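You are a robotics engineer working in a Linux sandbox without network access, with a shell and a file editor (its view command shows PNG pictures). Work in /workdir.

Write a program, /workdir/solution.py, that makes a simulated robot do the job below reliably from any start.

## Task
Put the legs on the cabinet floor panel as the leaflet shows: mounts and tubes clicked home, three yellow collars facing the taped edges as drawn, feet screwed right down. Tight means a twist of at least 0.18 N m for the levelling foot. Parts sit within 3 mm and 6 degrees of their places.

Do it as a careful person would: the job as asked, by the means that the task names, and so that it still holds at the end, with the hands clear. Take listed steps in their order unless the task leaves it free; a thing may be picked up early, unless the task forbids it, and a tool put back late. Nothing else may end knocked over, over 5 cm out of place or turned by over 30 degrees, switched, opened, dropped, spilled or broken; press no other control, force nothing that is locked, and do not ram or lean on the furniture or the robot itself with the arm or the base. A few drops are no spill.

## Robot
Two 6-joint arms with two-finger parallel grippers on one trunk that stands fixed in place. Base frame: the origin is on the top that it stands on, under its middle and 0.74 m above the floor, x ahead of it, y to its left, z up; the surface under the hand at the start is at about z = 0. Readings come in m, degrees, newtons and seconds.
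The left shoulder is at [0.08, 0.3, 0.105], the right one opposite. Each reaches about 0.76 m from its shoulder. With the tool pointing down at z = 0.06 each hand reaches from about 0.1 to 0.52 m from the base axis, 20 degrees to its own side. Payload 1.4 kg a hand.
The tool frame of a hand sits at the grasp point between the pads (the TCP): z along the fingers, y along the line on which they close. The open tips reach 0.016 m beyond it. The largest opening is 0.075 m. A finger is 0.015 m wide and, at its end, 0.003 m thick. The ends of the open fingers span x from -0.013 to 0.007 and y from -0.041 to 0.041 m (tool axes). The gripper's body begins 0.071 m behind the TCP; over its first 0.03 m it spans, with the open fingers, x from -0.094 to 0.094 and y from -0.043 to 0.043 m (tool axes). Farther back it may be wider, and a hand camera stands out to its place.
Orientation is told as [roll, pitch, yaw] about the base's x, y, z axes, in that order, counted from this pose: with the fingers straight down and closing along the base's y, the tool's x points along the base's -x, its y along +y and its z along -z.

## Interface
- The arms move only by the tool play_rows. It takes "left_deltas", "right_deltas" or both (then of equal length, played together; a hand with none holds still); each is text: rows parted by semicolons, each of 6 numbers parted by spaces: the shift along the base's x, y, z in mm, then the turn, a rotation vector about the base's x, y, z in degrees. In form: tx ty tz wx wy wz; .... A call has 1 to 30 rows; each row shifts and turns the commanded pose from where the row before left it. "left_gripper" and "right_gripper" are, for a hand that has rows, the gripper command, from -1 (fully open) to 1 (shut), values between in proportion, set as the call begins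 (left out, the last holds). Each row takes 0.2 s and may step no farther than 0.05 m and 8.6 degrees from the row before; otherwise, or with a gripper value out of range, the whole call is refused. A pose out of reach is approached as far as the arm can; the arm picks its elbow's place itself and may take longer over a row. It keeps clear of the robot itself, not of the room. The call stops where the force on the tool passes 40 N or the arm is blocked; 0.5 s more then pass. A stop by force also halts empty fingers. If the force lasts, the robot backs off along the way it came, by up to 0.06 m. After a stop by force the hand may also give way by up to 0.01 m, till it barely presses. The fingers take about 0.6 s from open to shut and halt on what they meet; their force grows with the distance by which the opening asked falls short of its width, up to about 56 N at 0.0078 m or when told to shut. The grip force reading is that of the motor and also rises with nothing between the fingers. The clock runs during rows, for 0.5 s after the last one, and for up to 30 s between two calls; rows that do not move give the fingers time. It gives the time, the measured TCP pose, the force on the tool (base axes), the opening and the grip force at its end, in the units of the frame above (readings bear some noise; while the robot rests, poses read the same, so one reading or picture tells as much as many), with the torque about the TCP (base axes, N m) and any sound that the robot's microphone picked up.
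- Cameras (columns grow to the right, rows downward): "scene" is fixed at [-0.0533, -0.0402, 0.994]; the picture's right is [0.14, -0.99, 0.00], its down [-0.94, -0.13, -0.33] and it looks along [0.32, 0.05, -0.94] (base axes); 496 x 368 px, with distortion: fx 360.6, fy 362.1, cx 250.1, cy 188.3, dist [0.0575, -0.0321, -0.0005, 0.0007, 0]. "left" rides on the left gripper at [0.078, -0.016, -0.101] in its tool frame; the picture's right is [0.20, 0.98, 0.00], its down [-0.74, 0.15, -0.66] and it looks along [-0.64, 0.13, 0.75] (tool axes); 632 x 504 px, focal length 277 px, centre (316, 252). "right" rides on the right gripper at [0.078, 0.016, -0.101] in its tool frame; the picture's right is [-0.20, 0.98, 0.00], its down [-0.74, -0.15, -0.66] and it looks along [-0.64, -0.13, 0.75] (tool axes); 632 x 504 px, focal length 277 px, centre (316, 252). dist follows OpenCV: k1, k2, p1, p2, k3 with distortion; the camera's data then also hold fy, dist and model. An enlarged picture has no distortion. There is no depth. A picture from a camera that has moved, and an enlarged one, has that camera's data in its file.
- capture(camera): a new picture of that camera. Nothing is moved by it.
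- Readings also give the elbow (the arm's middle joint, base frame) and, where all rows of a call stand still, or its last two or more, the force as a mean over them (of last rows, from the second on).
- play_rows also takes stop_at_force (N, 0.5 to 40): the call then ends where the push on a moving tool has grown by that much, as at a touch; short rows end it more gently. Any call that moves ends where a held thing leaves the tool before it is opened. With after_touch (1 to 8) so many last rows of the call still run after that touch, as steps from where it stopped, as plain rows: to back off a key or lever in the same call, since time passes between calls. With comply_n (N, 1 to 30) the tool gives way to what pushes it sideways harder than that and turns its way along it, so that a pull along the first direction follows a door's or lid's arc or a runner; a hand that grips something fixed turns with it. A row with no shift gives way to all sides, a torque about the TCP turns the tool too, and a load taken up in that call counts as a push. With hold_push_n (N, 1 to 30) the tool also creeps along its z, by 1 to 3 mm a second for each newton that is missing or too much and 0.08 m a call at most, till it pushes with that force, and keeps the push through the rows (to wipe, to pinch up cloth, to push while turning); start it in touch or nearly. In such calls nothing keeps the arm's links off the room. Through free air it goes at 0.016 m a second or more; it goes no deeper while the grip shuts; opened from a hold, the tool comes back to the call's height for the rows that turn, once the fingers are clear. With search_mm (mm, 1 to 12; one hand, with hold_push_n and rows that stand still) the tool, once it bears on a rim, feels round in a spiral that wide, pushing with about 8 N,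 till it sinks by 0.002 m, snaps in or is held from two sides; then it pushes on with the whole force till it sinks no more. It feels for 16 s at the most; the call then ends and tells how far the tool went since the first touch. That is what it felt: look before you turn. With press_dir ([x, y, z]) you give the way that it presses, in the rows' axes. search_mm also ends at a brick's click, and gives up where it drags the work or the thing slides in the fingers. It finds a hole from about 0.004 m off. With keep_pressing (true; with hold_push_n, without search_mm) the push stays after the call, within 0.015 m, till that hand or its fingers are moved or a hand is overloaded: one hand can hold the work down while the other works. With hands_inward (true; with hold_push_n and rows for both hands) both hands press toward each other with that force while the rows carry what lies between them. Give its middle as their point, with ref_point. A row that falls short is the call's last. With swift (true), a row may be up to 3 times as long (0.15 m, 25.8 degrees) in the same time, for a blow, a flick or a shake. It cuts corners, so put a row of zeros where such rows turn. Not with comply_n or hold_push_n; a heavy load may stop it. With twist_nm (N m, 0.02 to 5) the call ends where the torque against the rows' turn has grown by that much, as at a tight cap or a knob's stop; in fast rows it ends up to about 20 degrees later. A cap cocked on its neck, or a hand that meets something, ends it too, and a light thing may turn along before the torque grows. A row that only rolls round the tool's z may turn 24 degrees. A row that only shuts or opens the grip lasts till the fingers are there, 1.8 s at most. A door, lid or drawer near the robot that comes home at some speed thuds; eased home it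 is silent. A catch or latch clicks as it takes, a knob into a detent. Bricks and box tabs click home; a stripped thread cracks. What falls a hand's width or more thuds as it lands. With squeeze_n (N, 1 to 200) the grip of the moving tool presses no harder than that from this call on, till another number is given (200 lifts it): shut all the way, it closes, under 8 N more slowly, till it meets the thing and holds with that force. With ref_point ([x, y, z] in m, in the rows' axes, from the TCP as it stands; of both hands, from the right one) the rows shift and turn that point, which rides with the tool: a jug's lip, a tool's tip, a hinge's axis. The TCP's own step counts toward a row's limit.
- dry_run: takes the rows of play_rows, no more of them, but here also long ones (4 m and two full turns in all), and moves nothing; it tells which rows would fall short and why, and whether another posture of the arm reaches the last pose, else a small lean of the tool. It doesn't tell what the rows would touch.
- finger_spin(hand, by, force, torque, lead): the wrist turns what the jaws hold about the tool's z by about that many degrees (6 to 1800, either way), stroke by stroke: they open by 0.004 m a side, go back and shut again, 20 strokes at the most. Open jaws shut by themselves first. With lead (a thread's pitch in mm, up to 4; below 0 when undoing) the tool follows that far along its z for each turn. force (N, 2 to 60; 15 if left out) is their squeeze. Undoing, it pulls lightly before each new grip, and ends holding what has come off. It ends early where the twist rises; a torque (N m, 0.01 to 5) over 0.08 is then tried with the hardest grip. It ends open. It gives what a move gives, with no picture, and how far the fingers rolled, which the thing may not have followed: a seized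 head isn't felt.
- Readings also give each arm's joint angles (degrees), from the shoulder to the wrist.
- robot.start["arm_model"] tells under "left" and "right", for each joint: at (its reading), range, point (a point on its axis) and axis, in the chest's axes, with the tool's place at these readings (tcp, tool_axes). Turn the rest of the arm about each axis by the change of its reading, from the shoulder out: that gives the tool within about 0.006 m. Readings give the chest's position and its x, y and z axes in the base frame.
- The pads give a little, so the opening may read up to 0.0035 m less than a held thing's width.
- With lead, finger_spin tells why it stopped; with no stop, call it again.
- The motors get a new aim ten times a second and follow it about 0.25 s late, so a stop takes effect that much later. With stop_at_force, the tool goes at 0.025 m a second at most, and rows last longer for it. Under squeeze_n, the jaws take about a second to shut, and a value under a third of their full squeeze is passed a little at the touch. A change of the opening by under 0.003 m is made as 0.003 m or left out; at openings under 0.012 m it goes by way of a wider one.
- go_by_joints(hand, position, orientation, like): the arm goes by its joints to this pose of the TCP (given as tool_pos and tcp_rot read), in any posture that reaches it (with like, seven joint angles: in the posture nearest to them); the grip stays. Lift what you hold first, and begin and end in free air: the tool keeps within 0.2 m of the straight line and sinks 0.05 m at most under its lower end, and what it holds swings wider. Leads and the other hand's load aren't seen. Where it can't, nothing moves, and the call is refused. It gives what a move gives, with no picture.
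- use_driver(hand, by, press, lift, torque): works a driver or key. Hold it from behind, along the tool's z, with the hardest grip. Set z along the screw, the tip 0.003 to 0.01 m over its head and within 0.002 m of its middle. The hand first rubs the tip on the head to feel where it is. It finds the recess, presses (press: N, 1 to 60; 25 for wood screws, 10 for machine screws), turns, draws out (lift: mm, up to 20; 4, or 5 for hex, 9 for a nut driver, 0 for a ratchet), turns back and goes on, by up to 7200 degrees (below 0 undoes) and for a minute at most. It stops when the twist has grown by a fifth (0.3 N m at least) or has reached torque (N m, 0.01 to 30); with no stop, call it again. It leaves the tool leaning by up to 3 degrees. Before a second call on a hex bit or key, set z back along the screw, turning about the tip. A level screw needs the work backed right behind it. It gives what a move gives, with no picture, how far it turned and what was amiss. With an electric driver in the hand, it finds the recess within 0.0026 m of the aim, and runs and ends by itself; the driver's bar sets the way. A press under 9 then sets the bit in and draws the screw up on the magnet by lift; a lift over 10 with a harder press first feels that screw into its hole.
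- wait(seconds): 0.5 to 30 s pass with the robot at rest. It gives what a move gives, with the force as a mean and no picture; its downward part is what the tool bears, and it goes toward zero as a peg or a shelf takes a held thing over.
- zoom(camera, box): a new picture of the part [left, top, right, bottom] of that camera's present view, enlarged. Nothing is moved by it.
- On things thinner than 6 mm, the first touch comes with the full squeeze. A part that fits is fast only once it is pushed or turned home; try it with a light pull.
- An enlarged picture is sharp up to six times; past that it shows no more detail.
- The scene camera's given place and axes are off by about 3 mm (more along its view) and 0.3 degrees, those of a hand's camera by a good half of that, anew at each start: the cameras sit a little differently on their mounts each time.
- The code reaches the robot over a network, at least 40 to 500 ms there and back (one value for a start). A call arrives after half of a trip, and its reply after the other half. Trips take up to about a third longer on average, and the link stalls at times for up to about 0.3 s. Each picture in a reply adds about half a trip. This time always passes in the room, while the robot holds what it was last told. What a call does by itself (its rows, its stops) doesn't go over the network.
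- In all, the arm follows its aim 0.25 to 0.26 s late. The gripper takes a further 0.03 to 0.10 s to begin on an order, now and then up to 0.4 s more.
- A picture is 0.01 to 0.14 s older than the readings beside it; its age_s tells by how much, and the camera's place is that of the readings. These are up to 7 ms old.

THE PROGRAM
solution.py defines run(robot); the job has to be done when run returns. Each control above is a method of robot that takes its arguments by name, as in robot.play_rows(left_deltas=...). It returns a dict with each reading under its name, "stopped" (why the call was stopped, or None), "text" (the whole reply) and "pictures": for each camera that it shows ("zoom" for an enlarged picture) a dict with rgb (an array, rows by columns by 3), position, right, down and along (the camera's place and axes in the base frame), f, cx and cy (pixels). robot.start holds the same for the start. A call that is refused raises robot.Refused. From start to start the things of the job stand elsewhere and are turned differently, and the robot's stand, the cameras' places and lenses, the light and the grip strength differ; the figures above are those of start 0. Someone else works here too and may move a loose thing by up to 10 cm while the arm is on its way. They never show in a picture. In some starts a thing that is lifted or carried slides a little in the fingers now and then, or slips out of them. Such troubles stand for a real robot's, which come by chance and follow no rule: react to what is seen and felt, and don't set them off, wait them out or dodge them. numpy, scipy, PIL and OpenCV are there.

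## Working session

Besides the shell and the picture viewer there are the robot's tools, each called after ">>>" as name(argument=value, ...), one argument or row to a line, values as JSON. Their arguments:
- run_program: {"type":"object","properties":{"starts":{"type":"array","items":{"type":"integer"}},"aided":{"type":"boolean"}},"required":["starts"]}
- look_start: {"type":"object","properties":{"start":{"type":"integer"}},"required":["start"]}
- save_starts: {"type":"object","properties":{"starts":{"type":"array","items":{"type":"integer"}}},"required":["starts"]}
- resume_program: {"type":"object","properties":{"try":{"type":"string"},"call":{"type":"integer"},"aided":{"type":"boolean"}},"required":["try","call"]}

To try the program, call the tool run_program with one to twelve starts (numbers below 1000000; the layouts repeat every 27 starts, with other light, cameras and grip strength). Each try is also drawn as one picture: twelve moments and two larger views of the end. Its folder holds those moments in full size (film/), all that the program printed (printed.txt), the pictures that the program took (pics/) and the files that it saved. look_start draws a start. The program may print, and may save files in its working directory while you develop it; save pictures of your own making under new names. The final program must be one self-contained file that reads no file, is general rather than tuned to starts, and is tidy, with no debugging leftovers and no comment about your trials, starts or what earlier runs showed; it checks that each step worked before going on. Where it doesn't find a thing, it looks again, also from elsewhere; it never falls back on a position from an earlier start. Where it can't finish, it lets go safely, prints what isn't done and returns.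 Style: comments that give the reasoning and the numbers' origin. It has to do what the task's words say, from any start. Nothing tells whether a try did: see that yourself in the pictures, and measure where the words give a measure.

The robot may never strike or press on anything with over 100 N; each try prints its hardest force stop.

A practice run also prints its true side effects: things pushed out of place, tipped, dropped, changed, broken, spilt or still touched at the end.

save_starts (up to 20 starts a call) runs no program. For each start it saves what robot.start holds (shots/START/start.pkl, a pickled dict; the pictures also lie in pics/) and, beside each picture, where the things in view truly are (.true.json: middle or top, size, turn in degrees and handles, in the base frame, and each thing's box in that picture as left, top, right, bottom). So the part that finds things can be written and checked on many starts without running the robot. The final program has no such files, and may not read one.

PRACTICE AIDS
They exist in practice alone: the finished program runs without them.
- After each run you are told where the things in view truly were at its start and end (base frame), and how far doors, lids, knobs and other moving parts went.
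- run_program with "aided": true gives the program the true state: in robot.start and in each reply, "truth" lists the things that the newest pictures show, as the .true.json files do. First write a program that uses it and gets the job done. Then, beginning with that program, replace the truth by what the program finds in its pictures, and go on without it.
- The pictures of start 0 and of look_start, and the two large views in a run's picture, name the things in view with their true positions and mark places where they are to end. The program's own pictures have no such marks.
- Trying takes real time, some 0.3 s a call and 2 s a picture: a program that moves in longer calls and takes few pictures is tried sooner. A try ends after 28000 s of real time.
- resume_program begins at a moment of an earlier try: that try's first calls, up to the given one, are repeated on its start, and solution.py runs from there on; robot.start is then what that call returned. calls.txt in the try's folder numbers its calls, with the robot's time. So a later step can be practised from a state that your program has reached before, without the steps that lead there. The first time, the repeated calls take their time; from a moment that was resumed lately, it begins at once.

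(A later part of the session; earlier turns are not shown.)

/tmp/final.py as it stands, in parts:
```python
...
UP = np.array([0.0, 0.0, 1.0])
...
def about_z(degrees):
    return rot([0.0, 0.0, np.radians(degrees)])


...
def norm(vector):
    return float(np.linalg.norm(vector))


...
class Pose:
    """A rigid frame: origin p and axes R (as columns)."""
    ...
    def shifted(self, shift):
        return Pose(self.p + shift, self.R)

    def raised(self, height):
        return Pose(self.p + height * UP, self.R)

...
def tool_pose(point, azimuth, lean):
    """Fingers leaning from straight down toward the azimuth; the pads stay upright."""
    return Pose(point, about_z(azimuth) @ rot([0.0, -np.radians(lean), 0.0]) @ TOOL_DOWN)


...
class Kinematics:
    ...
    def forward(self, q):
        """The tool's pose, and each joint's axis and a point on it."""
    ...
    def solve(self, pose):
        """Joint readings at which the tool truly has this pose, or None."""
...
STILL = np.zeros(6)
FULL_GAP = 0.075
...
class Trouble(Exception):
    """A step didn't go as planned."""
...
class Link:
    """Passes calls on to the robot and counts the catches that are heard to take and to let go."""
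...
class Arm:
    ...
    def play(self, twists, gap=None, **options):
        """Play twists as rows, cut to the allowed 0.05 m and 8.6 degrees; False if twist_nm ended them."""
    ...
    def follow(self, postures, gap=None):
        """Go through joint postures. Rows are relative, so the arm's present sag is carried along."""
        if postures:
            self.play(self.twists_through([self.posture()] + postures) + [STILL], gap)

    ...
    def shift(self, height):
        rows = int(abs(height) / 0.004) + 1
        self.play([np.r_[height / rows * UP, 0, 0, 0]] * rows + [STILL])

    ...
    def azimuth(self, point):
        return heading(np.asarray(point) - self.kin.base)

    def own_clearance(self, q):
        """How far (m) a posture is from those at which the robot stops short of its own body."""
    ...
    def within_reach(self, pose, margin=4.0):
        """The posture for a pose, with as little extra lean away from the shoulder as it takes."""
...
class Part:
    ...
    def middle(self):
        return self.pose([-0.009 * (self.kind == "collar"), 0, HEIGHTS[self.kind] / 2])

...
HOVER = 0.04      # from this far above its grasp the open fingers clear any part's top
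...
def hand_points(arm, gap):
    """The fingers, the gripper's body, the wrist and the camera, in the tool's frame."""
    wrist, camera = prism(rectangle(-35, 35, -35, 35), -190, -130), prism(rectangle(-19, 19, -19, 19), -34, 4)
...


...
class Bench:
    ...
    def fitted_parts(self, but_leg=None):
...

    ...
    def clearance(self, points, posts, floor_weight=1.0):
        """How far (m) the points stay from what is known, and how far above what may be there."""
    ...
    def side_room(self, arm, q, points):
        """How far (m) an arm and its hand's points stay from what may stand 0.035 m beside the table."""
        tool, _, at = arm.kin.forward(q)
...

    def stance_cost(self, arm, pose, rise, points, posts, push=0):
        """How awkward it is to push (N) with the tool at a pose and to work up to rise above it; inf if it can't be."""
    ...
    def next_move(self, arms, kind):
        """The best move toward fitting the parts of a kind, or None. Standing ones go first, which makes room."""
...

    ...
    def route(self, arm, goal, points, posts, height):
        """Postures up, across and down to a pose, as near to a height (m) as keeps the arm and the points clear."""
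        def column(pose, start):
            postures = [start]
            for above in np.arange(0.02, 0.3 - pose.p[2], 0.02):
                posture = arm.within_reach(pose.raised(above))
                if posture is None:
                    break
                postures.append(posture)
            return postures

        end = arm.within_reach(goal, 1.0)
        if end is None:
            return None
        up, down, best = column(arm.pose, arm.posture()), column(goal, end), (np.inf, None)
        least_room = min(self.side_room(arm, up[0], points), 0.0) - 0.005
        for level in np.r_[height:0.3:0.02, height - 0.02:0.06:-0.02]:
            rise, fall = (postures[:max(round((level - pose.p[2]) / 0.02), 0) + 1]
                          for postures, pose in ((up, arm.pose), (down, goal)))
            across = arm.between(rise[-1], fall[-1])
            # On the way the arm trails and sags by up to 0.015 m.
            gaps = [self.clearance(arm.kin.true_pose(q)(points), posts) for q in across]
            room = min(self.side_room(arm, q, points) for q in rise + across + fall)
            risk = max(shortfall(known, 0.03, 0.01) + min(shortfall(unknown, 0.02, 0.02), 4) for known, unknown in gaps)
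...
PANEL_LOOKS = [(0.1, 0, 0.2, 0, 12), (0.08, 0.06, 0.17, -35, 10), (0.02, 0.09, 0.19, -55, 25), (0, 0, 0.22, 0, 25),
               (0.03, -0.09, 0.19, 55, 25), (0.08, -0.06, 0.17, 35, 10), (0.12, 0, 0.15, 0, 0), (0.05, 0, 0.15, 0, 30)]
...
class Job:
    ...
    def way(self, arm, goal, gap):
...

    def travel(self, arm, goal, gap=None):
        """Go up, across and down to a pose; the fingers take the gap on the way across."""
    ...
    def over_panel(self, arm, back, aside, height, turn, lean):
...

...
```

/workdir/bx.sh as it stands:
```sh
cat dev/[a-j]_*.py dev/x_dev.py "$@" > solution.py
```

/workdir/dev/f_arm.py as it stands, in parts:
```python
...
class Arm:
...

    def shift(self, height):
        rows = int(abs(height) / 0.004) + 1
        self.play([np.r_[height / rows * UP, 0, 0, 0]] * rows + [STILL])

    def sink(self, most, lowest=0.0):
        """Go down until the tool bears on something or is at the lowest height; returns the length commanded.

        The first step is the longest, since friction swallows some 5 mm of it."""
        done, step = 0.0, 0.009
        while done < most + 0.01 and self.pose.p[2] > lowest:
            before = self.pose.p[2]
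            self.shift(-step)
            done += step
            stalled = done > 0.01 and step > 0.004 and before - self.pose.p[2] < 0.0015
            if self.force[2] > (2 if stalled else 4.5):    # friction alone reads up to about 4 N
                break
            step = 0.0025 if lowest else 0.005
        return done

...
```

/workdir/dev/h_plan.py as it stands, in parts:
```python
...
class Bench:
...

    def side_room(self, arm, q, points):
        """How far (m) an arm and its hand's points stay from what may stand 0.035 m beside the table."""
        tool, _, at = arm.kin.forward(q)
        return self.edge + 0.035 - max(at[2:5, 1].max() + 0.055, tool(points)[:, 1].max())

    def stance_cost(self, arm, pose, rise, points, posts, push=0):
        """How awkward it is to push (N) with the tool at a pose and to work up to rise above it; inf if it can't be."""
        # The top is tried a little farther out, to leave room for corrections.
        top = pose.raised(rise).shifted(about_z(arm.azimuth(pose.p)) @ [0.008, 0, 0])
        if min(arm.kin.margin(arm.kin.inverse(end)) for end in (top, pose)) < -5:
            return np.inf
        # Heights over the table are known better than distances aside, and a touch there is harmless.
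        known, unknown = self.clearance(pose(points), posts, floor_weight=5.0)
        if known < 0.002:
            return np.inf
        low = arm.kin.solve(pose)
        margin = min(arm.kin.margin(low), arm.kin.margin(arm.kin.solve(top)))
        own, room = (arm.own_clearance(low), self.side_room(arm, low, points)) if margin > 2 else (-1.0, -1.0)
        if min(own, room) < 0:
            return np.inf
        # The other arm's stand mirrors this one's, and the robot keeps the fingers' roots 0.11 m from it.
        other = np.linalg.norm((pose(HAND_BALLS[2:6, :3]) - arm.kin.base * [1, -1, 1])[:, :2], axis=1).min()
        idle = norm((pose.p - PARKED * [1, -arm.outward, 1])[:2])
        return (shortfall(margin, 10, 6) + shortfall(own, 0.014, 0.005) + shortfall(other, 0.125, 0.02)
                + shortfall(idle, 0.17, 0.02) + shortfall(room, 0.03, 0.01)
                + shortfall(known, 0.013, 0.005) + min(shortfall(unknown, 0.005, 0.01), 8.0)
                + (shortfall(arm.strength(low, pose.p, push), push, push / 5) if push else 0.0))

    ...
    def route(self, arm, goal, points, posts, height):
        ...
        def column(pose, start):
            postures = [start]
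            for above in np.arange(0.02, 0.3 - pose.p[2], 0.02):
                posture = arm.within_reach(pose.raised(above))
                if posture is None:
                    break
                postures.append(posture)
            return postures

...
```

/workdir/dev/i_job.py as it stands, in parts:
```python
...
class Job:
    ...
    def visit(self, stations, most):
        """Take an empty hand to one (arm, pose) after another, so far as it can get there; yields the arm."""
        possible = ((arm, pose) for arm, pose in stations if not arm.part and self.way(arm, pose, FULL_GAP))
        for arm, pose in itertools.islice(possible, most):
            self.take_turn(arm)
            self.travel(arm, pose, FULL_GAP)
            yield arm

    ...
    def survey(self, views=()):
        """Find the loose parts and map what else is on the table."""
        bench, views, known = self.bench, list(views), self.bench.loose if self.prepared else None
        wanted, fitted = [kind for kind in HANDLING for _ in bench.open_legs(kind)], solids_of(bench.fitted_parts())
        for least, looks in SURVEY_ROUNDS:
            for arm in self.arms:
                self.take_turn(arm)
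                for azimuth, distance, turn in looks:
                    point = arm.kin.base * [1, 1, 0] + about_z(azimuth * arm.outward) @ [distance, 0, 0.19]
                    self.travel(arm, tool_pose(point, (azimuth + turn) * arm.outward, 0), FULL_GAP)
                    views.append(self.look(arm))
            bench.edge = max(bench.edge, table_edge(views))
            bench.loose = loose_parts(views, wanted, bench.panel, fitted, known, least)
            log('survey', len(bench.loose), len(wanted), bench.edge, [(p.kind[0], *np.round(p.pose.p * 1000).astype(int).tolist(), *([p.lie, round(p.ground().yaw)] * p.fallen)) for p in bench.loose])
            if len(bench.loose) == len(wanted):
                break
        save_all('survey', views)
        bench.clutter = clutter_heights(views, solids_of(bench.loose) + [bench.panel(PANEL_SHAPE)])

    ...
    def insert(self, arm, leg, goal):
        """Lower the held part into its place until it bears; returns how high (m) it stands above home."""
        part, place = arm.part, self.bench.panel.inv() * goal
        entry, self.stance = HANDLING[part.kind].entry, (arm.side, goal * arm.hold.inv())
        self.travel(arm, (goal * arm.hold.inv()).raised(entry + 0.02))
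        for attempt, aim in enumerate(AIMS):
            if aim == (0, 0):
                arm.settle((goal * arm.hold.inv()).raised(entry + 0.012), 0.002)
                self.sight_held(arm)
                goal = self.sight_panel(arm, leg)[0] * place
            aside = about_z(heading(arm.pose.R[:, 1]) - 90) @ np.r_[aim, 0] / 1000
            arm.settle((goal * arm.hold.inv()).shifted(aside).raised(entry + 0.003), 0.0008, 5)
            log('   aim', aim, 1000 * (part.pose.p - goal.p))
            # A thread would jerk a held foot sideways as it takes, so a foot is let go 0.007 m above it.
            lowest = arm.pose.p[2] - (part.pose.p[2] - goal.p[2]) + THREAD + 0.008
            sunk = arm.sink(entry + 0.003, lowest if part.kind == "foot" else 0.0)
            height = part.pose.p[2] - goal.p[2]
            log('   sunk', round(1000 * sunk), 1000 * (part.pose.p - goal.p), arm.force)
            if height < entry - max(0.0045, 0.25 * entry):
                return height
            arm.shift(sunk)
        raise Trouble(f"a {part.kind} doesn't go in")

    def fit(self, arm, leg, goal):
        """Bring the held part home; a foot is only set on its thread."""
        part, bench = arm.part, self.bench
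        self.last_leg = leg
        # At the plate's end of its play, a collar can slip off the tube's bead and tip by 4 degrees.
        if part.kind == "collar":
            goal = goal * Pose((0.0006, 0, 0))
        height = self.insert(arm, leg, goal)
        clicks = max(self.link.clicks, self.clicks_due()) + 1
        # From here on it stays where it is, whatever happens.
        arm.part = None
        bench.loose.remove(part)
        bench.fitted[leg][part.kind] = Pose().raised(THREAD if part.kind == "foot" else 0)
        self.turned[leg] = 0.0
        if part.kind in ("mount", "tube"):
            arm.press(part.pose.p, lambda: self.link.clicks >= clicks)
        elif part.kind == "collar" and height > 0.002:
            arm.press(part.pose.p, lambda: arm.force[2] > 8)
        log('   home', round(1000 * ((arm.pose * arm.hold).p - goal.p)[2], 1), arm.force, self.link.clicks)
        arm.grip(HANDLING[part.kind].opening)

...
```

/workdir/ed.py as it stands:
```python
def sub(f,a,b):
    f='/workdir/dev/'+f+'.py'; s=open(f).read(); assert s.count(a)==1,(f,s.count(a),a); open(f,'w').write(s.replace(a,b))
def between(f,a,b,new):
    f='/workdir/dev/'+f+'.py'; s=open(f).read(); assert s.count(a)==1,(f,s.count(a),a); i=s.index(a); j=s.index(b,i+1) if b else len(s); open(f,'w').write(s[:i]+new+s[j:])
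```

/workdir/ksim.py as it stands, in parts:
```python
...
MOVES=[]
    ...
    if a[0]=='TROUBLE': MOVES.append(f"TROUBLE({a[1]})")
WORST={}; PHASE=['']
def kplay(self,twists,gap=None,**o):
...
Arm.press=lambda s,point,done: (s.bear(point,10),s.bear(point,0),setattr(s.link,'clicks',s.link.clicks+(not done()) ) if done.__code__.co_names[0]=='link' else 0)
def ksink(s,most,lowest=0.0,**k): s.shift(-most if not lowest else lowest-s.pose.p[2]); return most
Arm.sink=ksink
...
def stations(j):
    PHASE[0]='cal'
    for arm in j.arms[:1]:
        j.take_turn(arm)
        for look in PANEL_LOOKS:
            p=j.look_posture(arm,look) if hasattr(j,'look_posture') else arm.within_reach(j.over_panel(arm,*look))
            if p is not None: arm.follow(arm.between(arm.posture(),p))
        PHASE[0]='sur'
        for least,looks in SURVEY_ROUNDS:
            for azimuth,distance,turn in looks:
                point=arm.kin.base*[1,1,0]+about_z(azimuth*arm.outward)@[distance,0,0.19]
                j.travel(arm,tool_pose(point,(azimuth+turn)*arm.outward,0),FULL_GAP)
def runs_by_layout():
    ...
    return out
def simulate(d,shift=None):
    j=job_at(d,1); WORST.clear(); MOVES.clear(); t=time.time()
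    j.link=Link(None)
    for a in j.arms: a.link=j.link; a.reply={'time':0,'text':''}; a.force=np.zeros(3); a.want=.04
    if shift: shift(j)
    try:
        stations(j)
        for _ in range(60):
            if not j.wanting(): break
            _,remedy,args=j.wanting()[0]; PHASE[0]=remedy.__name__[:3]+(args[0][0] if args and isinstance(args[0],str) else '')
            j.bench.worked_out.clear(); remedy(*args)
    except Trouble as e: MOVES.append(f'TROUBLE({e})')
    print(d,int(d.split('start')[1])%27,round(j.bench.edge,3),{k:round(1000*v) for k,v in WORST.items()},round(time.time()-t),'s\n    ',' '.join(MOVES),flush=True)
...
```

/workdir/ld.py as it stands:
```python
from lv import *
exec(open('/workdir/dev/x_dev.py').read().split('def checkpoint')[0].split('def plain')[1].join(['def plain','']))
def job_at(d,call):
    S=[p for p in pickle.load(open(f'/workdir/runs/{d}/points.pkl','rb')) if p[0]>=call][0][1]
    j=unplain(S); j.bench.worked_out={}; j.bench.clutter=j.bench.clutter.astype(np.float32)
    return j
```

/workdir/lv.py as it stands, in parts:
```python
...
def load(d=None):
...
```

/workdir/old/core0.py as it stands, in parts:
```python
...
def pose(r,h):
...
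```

```bash
cd /workdir && cp -r dev old/dev_0200 && cat > p4.py <<'E'
from ed import *
sub('f_arm','''    def shift(self, height):
        rows = int(abs(height) / 0.004) + 1
        self.play([np.r_[height / rows * UP, 0, 0, 0]] * rows + [STILL])

    def sink(self, most, lowest=0.0):
        """Go down until the tool bears on something or is at the lowest height; returns the length commanded.

        The first step is the longest, since friction swallows some 5 mm of it."""
''','''    def shift(self, vector):
        rows = int(norm(vector) / 0.004) + 1
        self.play([np.r_[vector / rows, 0, 0, 0]] * rows + [STILL])

    def sink(self, most, lowest=0.0, drift=0.0):
        """Go down until the tool bears on something or is at the lowest height; returns the length commanded.

        The first step is the longest, since friction swallows some 5 mm of it. From the third on,
        when a part is past its rim, each step also goes aside by drift."""
''')
sub('f_arm','''            self.shift(-step)
''','''            self.shift(drift * (done > 0.012) - step * UP)
''')
sub('i_job','''            sunk = arm.sink(entry + 0.003, lowest if part.kind == "foot" else 0.0)
''','''            # A collar has 2.5 mm of play, and at its plate's end of that it slips off the tube's bead and tips.
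            drift = 0.0004 * goal.R[:, 0] * (part.kind == "collar")
            sunk = arm.sink(entry + 0.003, lowest if part.kind == "foot" else 0.0, drift)
''')
sub('i_job','''            arm.shift(sunk)
''','''            arm.shift(sunk * UP)
''')
sub('i_job','''        # At the plate's end of its play, a collar can slip off the tube's bead and tip by 4 degrees.
        if part.kind == "collar":
            goal = goal * Pose((0.0006, 0, 0))
''','')
between('h_plan','''    def side_room(self''','''    def stance_cost(''','''    def side_room(self, arm, q, points):
        """How far (m) an arm and its hand's points stay from what may stand 0.035 m beside the table.

        The elbow, with the forearm's crank, reaches 0.09 m from its middle. It swings out backward,
        and so to the left, when the left hand works high up near its stand."""
        tool, _, at = arm.kin.forward(q)
        return self.edge + 0.035 - max(at[2, 1] + 0.09, at[3:5, 1].max() + 0.055, tool(points)[:, 1].max())

    def has_room(self, arm, q):
        return q is not None and self.side_room(arm, q, np.zeros((1, 3))) > 0.015

    def roomy(self, arm, pose):
        """A pose to look from, moved out from the arm's stand as far as its elbow needs; None if that won't do."""
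        moved = (pose.shifted(about_z(arm.azimuth(pose.p)) @ [far, 0, 0]) for far in np.arange(0, 0.07, 0.01))
        return next((each for each in moved if self.has_room(arm, arm.within_reach(each))), None)

''')
sub('h_plan','''        low = arm.kin.solve(pose)
        margin = min(arm.kin.margin(low), arm.kin.margin(arm.kin.solve(top)))
        own, room = (arm.own_clearance(low), self.side_room(arm, low, points)) if margin > 2 else (-1.0, -1.0)
        if min(own, room) < 0:
''','''        low, high = arm.kin.solve(pose), arm.kin.solve(top)
        margin = min(arm.kin.margin(low), arm.kin.margin(high))
        if margin <= 2:
            return np.inf
        own, room = arm.own_clearance(low), min(self.side_room(arm, q, points) for q in (low, high))
        if min(own, room) < 0:
''')
sub('h_plan','''                if posture is None:
                    break
                postures.append(posture)
''','''                if not self.has_room(arm, posture):    # the way across then runs aslant
                    break
                postures.append(posture)
''')
sub('i_job','''        possible = ((arm, pose) for arm, pose in stations if not arm.part and self.way(arm, pose, FULL_GAP))
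''','''        possible = ((arm, pose) for arm, pose in stations if not arm.part
                    and self.bench.has_room(arm, arm.within_reach(pose)) and self.way(arm, pose, FULL_GAP))
''')
sub('i_job','''        for look in PANEL_LOOKS:
            posture = arm.within_reach(self.over_panel(arm, *look))
            if posture is None:
                continue
            arm.follow(arm.between(arm.posture(), posture))
''','''        for pose in filter(None, (bench.roomy(arm, self.over_panel(arm, *look)) for look in PANEL_LOOKS)):
            arm.follow(arm.between(arm.posture(), arm.within_reach(pose)))
''')
sub('i_job','''                    self.travel(arm, tool_pose(point, (azimuth + turn) * arm.outward, 0), FULL_GAP)
''','''                    pose = tool_pose(point, (azimuth + turn) * arm.outward, 0)
                    self.travel(arm, bench.roomy(arm, pose) or pose, FULL_GAP)
''')
E
python3 p4.py; grep -n "\.shift(" dev/[a-j]_*.py
python3 - <<'E'
s=open('/workdir/ksim.py').read()
s=s.replace("WORST={};","import lv; lv.log=log\nWORST={};")
s=s.replace("""            p=j.look_posture(arm,look) if hasattr(j,'look_posture') else arm.within_reach(j.over_panel(arm,*look))
            if p is not None: arm.follow(arm.between(arm.posture(),p))""","""            p0=j.over_panel(arm,*look); p=j.bench.roomy(arm,p0)
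            if p is None or norm(p.p-p0.p)>0: MOVES.append('cal+'+('X' if p is None else str(round(1000*norm(p.p-p0.p)))))
            if p: arm.follow(arm.between(arm.posture(),arm.within_reach(p)))""")
s=s.replace("""                j.travel(arm,tool_pose(point,(azimuth+turn)*arm.outward,0),FULL_GAP)""","""                p0=tool_pose(point,(azimuth+turn)*arm.outward,0); p=j.bench.roomy(arm,p0)
                if p is None or norm(p.p-p0.p)>0: MOVES.append(f'sur{azimuth},{turn}+'+('X' if p is None else str(round(1000*norm(p.p-p0.p)))))
                j.travel(arm,p or p0,FULL_GAP)""")
s=s.replace("s.shift(-most if not lowest else lowest-s.pose.p[2])","s.shift(UP*(-most if not lowest else lowest-s.pose.p[2]))").replace("lowest=0.0,**k","lowest=0.0,drift=0")
s=s.replace("    j=job_at(d,1);","    j=first_state(d);")
s=s.replace("def simulate","""def first_state(d):
    for p in pickle.load(open(f'/workdir/runs/{d}/points.pkl','rb')):
        j=job_at(d,p[0])
        if len(j.bench.loose)+len(j.bench.fitted_parts())==15:
            return j
def simulate""")
s=s.replace("j.link=Link(None)","j.link=Link(None); j.link.clicks=99")
open('/workdir/ksim.py','w').write(s)
E
(timeout 570 python3 ksim.py 0 3 4 6 8 9 10 > v/k1.txt 2>&1 &) ; timeout 570 python3 ksim.py 13 14 16 17 18 19 > v/k2.txt 2>&1; cat v/k1.txt v/k2.txt
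```

```text
dev/f_arm.py:170:            self.shift(drift * (done > 0.012) - step * UP)
dev/i_job.py:308:            arm.shift(sunk * UP)
058_start108 0 0.408 {'cal': 334, 'sur': 333, 'carm': 336, 'cart': 310, 'carc': 320, 'ali': 326, 'carf': 330, 'ksc': 324} 90 s
     sur-75,60+10 m1l:0.5 m0l:0.8 m3l:3.5 t2r:0.1 t0r:0.4 t3r:1.0 t1l:1.5 c2l:0.7 c3l:1.8 c-l:4.9 c0l:1.3 f2r:0.5 sr60:3.5 f3l:0.5 sl50:4.1 f1l:0.8 sl60:3.7 f0r:1.3 sr50:4.0
058_start111 3 0.412 {'cal': 287, 'sur': 325, 'carm': 333, 'cart': 300, 'carc': 301, 'ali': 325, 'carf': 324, 'ksc': 310} 88 s
     sur-75,60+10 m3l:0.9 m1l:0.9 m0l:1.3 t2r:0.1 t0r:0.7 t3r:0.7 t1l:3.3 c2l:1.3 c3l:1.9 c-l:6.4 c0r:1.7 f3l:0.4 sl60:3.6 f2r:0.8 sr60:3.4 f0r:1.2 sr50:4.2 f1l:1.3 sl50:4.2
060_start139 4 0.408 {'cal': 302, 'sur': 311, 'carm': 322, 'cart': 300, 'carc': 308, 'ali': 330, 'carf': 329, 'ksc': 308} 93 s
     sur-75,60+20 m2l:0.8 m3l:1.1 m0l:2.5 t2r:0.1 t0r:0.7 t3r:1.0 t1l:2.3 c3l:0.3 c2l:1.9 c-l:5.2 c0r:1.6 f3l:0.4 sl60:3.3 f2r:0.4 sr60:3.5 f1l:0.9 sl60:3.8 f0r:1.1 sr50:4.5
060_start141 6 0.408 {'cal': 318, 'sur': 325, 'carm': 336, 'cart': 310, 'carc': 314, 'carf': 325, 'ksc': 327, 'ali': 322} 132 s
     sur-75,60+10 m0l:0.6 m2l:0.9 m3l:4.7 t2r:0.1 t0r:0.4 t3r:0.7 t1l:3.2 c3l:1.4 c2l:9.7 c-l:12.0 c0r:0.9 f3l:0.6 sl60:3.4 f1l:0.7 sl60:3.9 f2r:0.9 sr60:3.5 f0r:1.2 sr60:3.8
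058_start116 8 0.408 {'cal': 306, 'sur': 310, 'carm': 331, 'cart': 301, 'carc': 306, 'ali': 310, 'carf': 305, 'ksc': 316} 73 s
     sur-75,60+10 m3l:0.4 m0l:0.9 m1l:2.5 t2r:0.0 t0r:0.4 t3r:0.7 t1l:2.7 c3l:0.7 c0l:2.7 c2l:3.8 f2r:0.2 sr70:3.2 f3l:0.4 sl60:3.3 f1l:0.4 sl60:3.7 f0r:0.5 sr60:3.9
060_start148 13 0.408 {'cal': 331, 'sur': 331, 'carm': 316, 'cart': 304, 'carc': 323, 'ali': 326, 'carf': 303, 'ksc': 328} 79 s
     cal+30 sur-75,60+10 m0l:0.3 m1l:0.7 m3l:4.1 t2r:0.1 t0r:0.4 t3r:0.7 t1l:2.2 c2l:1.7 c3l:3.6 c0l:4.7 f1l:0.3 sl70:3.3 f2r:0.5 sl60:3.3 f0r:0.7 sr60:3.8 f3r:1.0 sl50:4.3
060_start149 14 0.408 {'cal': 304, 'sur': 324, 'carm': 329, 'cart': 301, 'carc': 316, 'ali': 335, 'carf': 334, 'ksc': 311} 89 s
     m3l:1.5 m1l:1.9 m0l:2.6 t2r:0.4 t0r:1.0 t3r:1.3 t1l:2.3 c2l:0.7 c3l:1.7 c-l:13.4 c0r:2.9 f3l:0.1 sl60:3.3 f2r:0.5 sl60:3.7 f1l:0.8 sl60:3.7 f0r:1.2 sr40:5.0
060_start151 16 0.408 {'cal': 337, 'sur': 336, 'carm': 332, 'cart': 310, 'carc': 328, 'carf': 301, 'ksc': 327, 'ali': 329} 99 s
     sur-75,60+10 m1l:0.1 m0l:2.8 m3l:3.9 t2r:0.1 t0r:0.4 t3r:0.7 t1r:1.9 c3l:0.6 c2l:0.7 c-l:4.6 c0r:1.1 f1l:0.5 sl60:3.7 f2r:0.6 sr60:3.3 f0r:0.9 sr60:3.8 f3r:1.3 sl50:4.2
060_start152 17 0.408 {'cal': 302, 'sur': 325, 'carm': 329, 'cart': 300, 'carc': 310, 'ali': 334, 'carf': 333, 'ksc': 309} 72 s
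     sur-75,60+10 m3l:0.3 m2l:0.5 m0l:2.2 t2r:0.1 t0r:0.7 t3r:1.0 t1l:2.3 c3l:0.8 c2l:1.2 c0l:4.8 f2r:0.4 sr60:3.4 f1l:0.8 sl60:3.8 f3l:0.8 sl60:3.3 f0r:1.1 sr50:4.5
058_start126 18 0.408 {'cal': 321, 'sur': 320, 'carm': 325, 'cart': 311, 'carc': 309, 'ali': 333, 'carf': 333, 'ksc': 328} 103 s
     sur-75,60+10 m2l:0.2 m0r:0.8 m3l:1.9 t0r:0.4 t2r:0.5 t3r:1.0 t1l:2.2 c3l:0.2 c2l:0.6 c-l:4.8 c0r:1.2 f2r:0.7 sl60:3.5 f3l:0.7 sl60:3.4 f0r:0.7 sr50:4.0 f1l:0.8 sl60:3.6
058_start127 19 0.408 {'cal': 332, 'sur': 331, 'carm': 335, 'cart': 301, 'carc': 322, 'carf': 320, 'ksc': 327, 'ali': 324} 98 s
     m1l:0.2 m3l:0.3 m0l:2.1 t2r:0.1 t0r:0.4 t3r:0.7 t1l:1.5 c3l:0.3 c2l:1.1 c-l:4.4 c0r:0.9 f2r:0.1 sr70:3.2 f3l:0.4 sl60:3.4 f1l:0.8 sl60:3.4 f0r:1.0 sr60:3.8
```

```bash
cd /workdir && cat v/k1.txt | tail -4; grep "MOVE collar" runs/060_start141/log.txt runs/060_start149/log.txt | cut -c1-200; cat > t64.py <<'E'
from ksim import *
import lv
R=runs_by_layout()
orig=Job.carry
def carry(s,kind):
    if kind=='collar':
        m=s.bench.next_move(s.arms,kind); a=m.arm; pts=hand_points(a,.062)
        for nm,pose,rise,posts in (('take',m.part.pose*m.grasp,HOVER,s.bench.posts(m.part)),('put',m.goal*m.grasp,.054,s.bench.posts(m.part,m.leg))):
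            q=a.kin.solve(pose); qt=a.kin.solve(pose.raised(rise))
            print(nm,a.side,m.leg,round(m.cost,1),pose.p,'cost',round(s.bench.stance_cost(a,pose,rise,pts,posts),1),'q',np.degrees(q),'elbow',[round(1000*a.kin.forward(x)[2][2][1]) for x in (q,qt)],'wrist',round(1000*a.kin.forward(q)[2][3:5,1].max()),'hand',round(1000*pose(pts)[:,1].max()),'clear',1000*np.array(s.bench.clearance(pose(pts),posts,5.)),'own',round(1000*a.own_clearance(q)))
    if kind=='foot': raise Trouble('end')
    orig(s,kind)
Job.carry=carry
for l in (6,14): simulate(R[l])
E
timeout 500 python3 t64.py
```

```text
060_start141 6 0.408 {'cal': 318, 'sur': 325, 'carm': 336, 'cart': 310, 'carc': 314, 'carf': 325, 'ksc': 327, 'ali': 322} 132 s
     sur-75,60+10 m0l:0.6 m2l:0.9 m3l:4.7 t2r:0.1 t0r:0.4 t3r:0.7 t1l:3.2 c3l:1.4 c2l:9.7 c-l:12.0 c0r:0.9 f3l:0.6 sl60:3.4 f1l:0.7 sl60:3.9 f2r:0.9 sr60:3.5 f0r:1.2 sr60:3.8
058_start116 8 0.408 {'cal': 306, 'sur': 310, 'carm': 331, 'cart': 301, 'carc': 306, 'ali': 310, 'carf': 305, 'ksc': 316} 73 s
     sur-75,60+10 m3l:0.4 m0l:0.9 m1l:2.5 t2r:0.0 t0r:0.4 t3r:0.7 t1l:2.7 c3l:0.7 c0l:2.7 c2l:3.8 f2r:0.2 sr70:3.2 f3l:0.4 sl60:3.3 f1l:0.4 sl60:3.7 f0r:0.5 sr60:3.9
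runs/060_start141/log.txt:MOVE collar 3 left 1.4 [428.76 220.87  -0.9 ] lean 8 t 596.8 plans 0 (0, 0) goal [224.26 135.83  84.  ] 0
runs/060_start141/log.txt:MOVE collar 2 left 9.7 [483.91 217.96   0.19] lean 15 t 643.6 plans 0 (0, 0) goal [211.4  -49.06  84.  ] 0
runs/060_start141/log.txt:MOVE collar None left 11.9 [358.88 354.55  -0.81] lean 0 t 717.7 plans 0 (0, 0) goal [265.99  39.86  18.  ] 0
runs/060_start141/log.txt:MOVE collar 0 right 0.9 [266.9   39.58  18.  ] lean 15 t 553.3 plans 0 (0, 0) goal [387.38 -60.7   84.  ] 0
runs/060_start149/log.txt:MOVE collar 2 left 0.7 [426.25 241.46  -0.2 ] lean 15 t 489.9 plans 0 (0, 0) goal [265.52 -31.12  84.  ] 0
runs/060_start149/log.txt:MOVE collar 3 left 1.7 [498.65 247.93  -0.4 ] lean 8 t 529.5 plans 0 (0, 0) goal [274.39 149.13  84.  ] 0
runs/060_start149/log.txt:MOVE collar None left 13.3 [408.69 355.87  -0.45] lean 7 t 574.7 plans 0 (0, 0) goal [318.56  55.71  18.  ] 0
runs/060_start149/log.txt:MOVE collar 0 right 2.7 [319.04  54.5   18.  ] lean 30 t 442.7 plans 0 (0, 0) goal [442.2  -42.07  84.  ] 0
take left 3 1.4 [0.43 0.22 0.02] cost 1.2 q [11.56 28.85 91.93 51.76 87.92 -2.85] elbow [271, 272] wrist 222 hand 285 clear [ 9.53 -3.46] own 97
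put left 3 1.4 [0.22 0.13 0.1 ] cost 0.0 q [ 42.1   -6.67 114.71  64.76  90.93  20.88] elbow [307, 306] wrist 139 hand 198 clear [  63.06 1000.  ] own 71
take left 2 9.7 [0.48 0.22 0.02] cost 8.0 q [ 10.26  37.89  76.78  63.45 103.48  84.02] elbow [268, 268] wrist 224 hand 306 clear [ 13.32 -85.01] own 233
put left 2 9.7 [ 0.21 -0.05  0.1 ] cost 0.0 q [65.77 19.57 84.79 64.31 98.29 43.79] elbow [201, 197] wrist -29 hand 18 clear [  47.12 1000.  ] own 153
take left None 12.0 [0.36 0.35 0.02] cost 8.3 q [ -7.35  20.32 105.44  54.93  88.96 -25.31] elbow [314, 313] wrist 349 hand 415 clear [ 13.37 -34.86] own 79
put left None 12.0 [0.27 0.04 0.04] cost 0.0 q [ 44.55  20.25 100.49  59.56  88.39  57.36] elbow [222, 229] wrist 53 hand 115 clear [  14.37 1000.  ] own 170
take right 0 0.9 [0.27 0.04 0.04] cost 0.0 q [58.68 27.21 89.1  53.61 99.65 44.79] elbow [-180, -185] wrist 75 hand 112 clear [  12.31 1000.  ] own 171
put right 0 0.9 [ 0.39 -0.06  0.1 ] cost 0.0 q [ 35.99  26.3   75.86  64.69  81.29 -32.14] elbow [-219, -215] wrist -39 hand 30 clear [  79.48 1000.  ] own 100
060_start141 6 0.408 {'cal': 318, 'sur': 325, 'carm': 336, 'cart': 310, 'carc': 314} 103 s
     sur-75,60+10 m0l:0.6 m2l:0.9 m3l:4.7 t2r:0.1 t0r:0.4 t3r:0.7 t1l:3.2 c3l:1.4 c2l:9.7 c-l:12.0 c0r:0.9 TROUBLE(end)
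take left 2 0.7 [0.43 0.24 0.02] cost 0.1 q [  9.53  18.38 105.92  38.44  95.62  21.15] elbow [283, 285] wrist 244 hand 317 clear [  11.49 1000.  ] own 129
put left 2 0.7 [ 0.27 -0.03  0.1 ] cost 0.0 q [59.89 21.64 81.13 61.4  98.63 36.1 ] elbow [198, 192] wrist -20 hand 32 clear [  60.42 1000.  ] own 144
take left 3 1.7 [0.5  0.25 0.02] cost 0.0 q [ 4.34 37.18 77.32 62.6  98.03 92.87] elbow [286, 287] wrist 267 hand 330 clear [11.92  9.51] own 240
put left 3 1.7 [0.27 0.15 0.1 ] cost 0.0 q [ 34.33  -2.51 110.08  62.24  93.95  31.16] elbow [295, 294] wrist 153 hand 211 clear [  73.78 1000.  ] own 102
take left None 13.4 [0.41 0.36 0.02] cost 8.3 q [ -5.68  33.33  86.41  63.63  92.58 -20.16] elbow [316, 315] wrist 344 hand 416 clear [ 12.09 -40.13] own 81
put left None 13.4 [0.32 0.05 0.04] cost 0.3 q [41.17 33.56 81.27 68.19 87.16 20.53] elbow [191, 194] wrist 28 hand 113 clear [  14.44 1000.  ] own 95
take right 0 2.9 [0.32 0.05 0.04] cost 0.0 q [ 55.59  37.11  74.13  66.05 112.86  75.77] elbow [-152, -154] wrist 90 hand 144 clear [  12.32 1000.  ] own 226
put right 0 2.9 [ 0.44 -0.04  0.1 ] cost 0.5 q [ 30.07  35.05  63.96  64.7   74.18 -33.02] elbow [-214, -207] wrist -59 hand 34 clear [  85.32 1000.  ] own 105
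060_start149 14 0.408 {'cal': 304, 'sur': 324, 'carm': 329, 'cart': 301, 'carc': 316, 'ali': 335} 67 s
     m3l:1.5 m1l:1.9 m0l:2.6 t2r:0.4 t0r:1.0 t3r:1.3 t1l:2.3 c2l:0.7 c3l:1.7 c-l:13.4 c0r:2.9 TROUBLE(end)
```

```bash
cd /workdir && cat > p5.py <<'E'
from ed import *
sub('h_plan','''        def column(pose, start):
''','''        def column(pose, start, least):    # past its least height it ends where the elbow runs out of room
''')
sub('h_plan','''                if not self.has_room(arm, posture):    # the way across then runs aslant
''','''                if posture is None or (above > least and not self.has_room(arm, posture)):
''')
sub('h_plan','''column(arm.pose, arm.posture()), column(goal, end), (np.inf, None)''','''column(arm.pose, arm.posture(), 0.05), column(goal, end, 0.0), (np.inf, None)''')
sub('h_plan','''up[0], points), 0.0) - 0.005''','''up[0], points), 0.0) - 0.012''')
E
python3 p5.py; (timeout 570 python3 ksim.py 3 4 9 10 1 > v/k1.txt 2>&1 &) ; timeout 570 python3 ksim.py 13 18 19 2 5 > v/k2.txt 2>&1; sleep 30; cat v/k1.txt v/k2.txt; sh bx.sh; python3 fin.py v/final.py
```

```text
058_start111 3 0.412 {'cal': 287, 'sur': 325, 'carm': 333, 'cart': 300, 'carc': 301, 'ali': 325, 'carf': 324, 'ksc': 310} 92 s
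     sur-75,60+10 m3l:0.9 m1l:0.9 m0l:1.3 t2r:0.1 t0r:0.7 t3r:0.7 t1l:3.3 c2l:1.3 c3l:1.9 c-l:6.4 c0r:1.7 f3l:0.4 sl60:3.6 f2r:0.8 sr60:3.4 f0r:1.2 sr50:4.2 f1l:1.3 sl50:4.2
060_start139 4 0.408 {'cal': 302, 'sur': 311, 'carm': 322, 'cart': 300, 'carc': 308, 'ali': 330, 'carf': 329, 'ksc': 308} 98 s
     sur-75,60+20 m2l:0.8 m3l:1.1 m0l:2.5 t2r:0.1 t0r:0.7 t3r:1.0 t1l:2.3 c3l:0.3 c2l:1.9 c-l:5.2 c0r:1.6 f3l:0.4 sl60:3.3 f2r:0.4 sr60:3.5 f1l:0.9 sl60:3.8 f0r:1.1 sr50:4.5
060_start144 9 0.408 {'cal': 291, 'sur': 323, 'carm': 300, 'cart': 302, 'carc': 311, 'ali': 329, 'carf': 328, 'ksc': 300} 88 s
     sur-75,60+10 m1l:0.4 m0r:0.5 m2l:2.0 t2r:0.2 t0r:1.0 t3r:1.0 t1l:3.4 c3l:0.4 c2l:1.6 c-l:7.9 c0l:3.3 f3l:0.3 sl60:3.4 f2r:0.6 sr60:3.7 f0r:1.5 sr40:5.0 f1l:3.7 sl50:4.0
060_start145 10 0.408 {'cal': 314, 'sur': 324, 'carm': 331, 'cart': 301, 'carc': 317, 'ali': 337, 'carf': 318, 'ksc': 305} 120 s
     m1l:0.1 m2l:0.3 m-l:9.4 m0l:0.5 t2r:0.1 t0r:0.4 t3r:1.0 t1l:2.3 c2l:1.5 c3l:0.6 c-l:12.5 c0r:1.0 f3l:0.1 sl60:3.3 f2r:0.3 sr60:3.3 f1l:0.5 sl60:3.6 f0r:0.7 sr50:3.9
058_start109 1 0.508 {'cal': 333, 'sur': 336, 'carm': 307, 'cart': 331, 'carc': 341, 'ali': 334, 'carf': 326, 'ksc': 324} 85 s
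     m2l:1.5 m3l:2.6 m0l:3.0 t2r:0.4 t3l:0.8 t1l:1.0 t0r:3.7 c2l:0.4 c3l:0.4 c-l:11.9 c0l:1.2 f3l:0.1 sl60:3.4 f2l:0.2 sl60:3.3 f1l:0.4 sl60:3.4 f0l:0.7 sl50:4.2
060_start148 13 0.408 {'cal': 331, 'sur': 331, 'carm': 316, 'cart': 304, 'carc': 323, 'ali': 326, 'carf': 303, 'ksc': 328} 83 s
     cal+30 sur-75,60+10 m0l:0.3 m1l:0.7 m3l:4.1 t2r:0.1 t0r:0.4 t3r:0.7 t1l:2.2 c2l:1.7 c3l:3.6 c0l:4.7 f1l:0.3 sl70:3.3 f2r:0.5 sl60:3.3 f0r:0.7 sr60:3.8 f3r:1.0 sl50:4.3
058_start126 18 0.408 {'cal': 321, 'sur': 320, 'carm': 325, 'cart': 311, 'carc': 309, 'ali': 333, 'carf': 333, 'ksc': 328} 110 s
     sur-75,60+10 m2l:0.2 m0r:0.8 m3l:1.9 t0r:0.4 t2r:0.5 t3r:1.0 t1l:2.2 c3l:0.2 c2l:0.6 c-l:4.8 c0r:1.2 f2r:0.7 sl60:3.5 f3l:0.7 sl60:3.4 f0r:0.7 sr50:4.0 f1l:0.8 sl60:3.6
058_start127 19 0.408 {'cal': 332, 'sur': 331, 'carm': 335, 'cart': 301, 'carc': 322, 'carf': 320, 'ksc': 327, 'ali': 324} 101 s
     m1l:0.2 m3l:0.3 m0l:2.1 t2r:0.1 t0r:0.4 t3r:0.7 t1l:1.5 c3l:0.3 c2l:1.1 c-l:4.4 c0r:0.9 f2r:0.1 sr70:3.2 f3l:0.4 sl60:3.4 f1l:0.8 sl60:3.4 f0r:1.0 sr60:3.8
058_start110 2 0.508 {'cal': 343, 'sur': 343, 'carm': 314, 'cart': 350, 'carc': 354, 'ali': 349, 'carf': 346, 'ksc': 349} 91 s
     m2l:0.2 m0l:1.0 m3l:1.5 t2r:0.5 t3l:0.7 t1l:1.5 t0r:2.4 c3l:1.4 c2l:4.2 c0l:5.9 f3l:0.4 sl50:3.8 f2r:0.4 sl60:3.4 f1l:0.4 sl60:3.7 f0l:0.7 sl50:4.0
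060_start140 5 0.512 {'cal': 341, 'sur': 340, 'carm': 309, 'cart': 348, 'carc': 332, 'ali': 347, 'carf': 346, 'ksc': 336} 90 s
     m3l:0.3 m1l:1.2 m0l:1.7 t2r:0.4 t3l:0.7 t1l:1.5 t0r:1.6 c2l:0.4 c3l:1.0 c0l:7.4 f2l:0.2 sl60:3.3 f1l:0.4 sl60:3.5 f3l:0.2 sl60:3.5 f0l:0.7 sl50:4.0
never used: []
attributes never read: []
undefined: []
2266 lines
```

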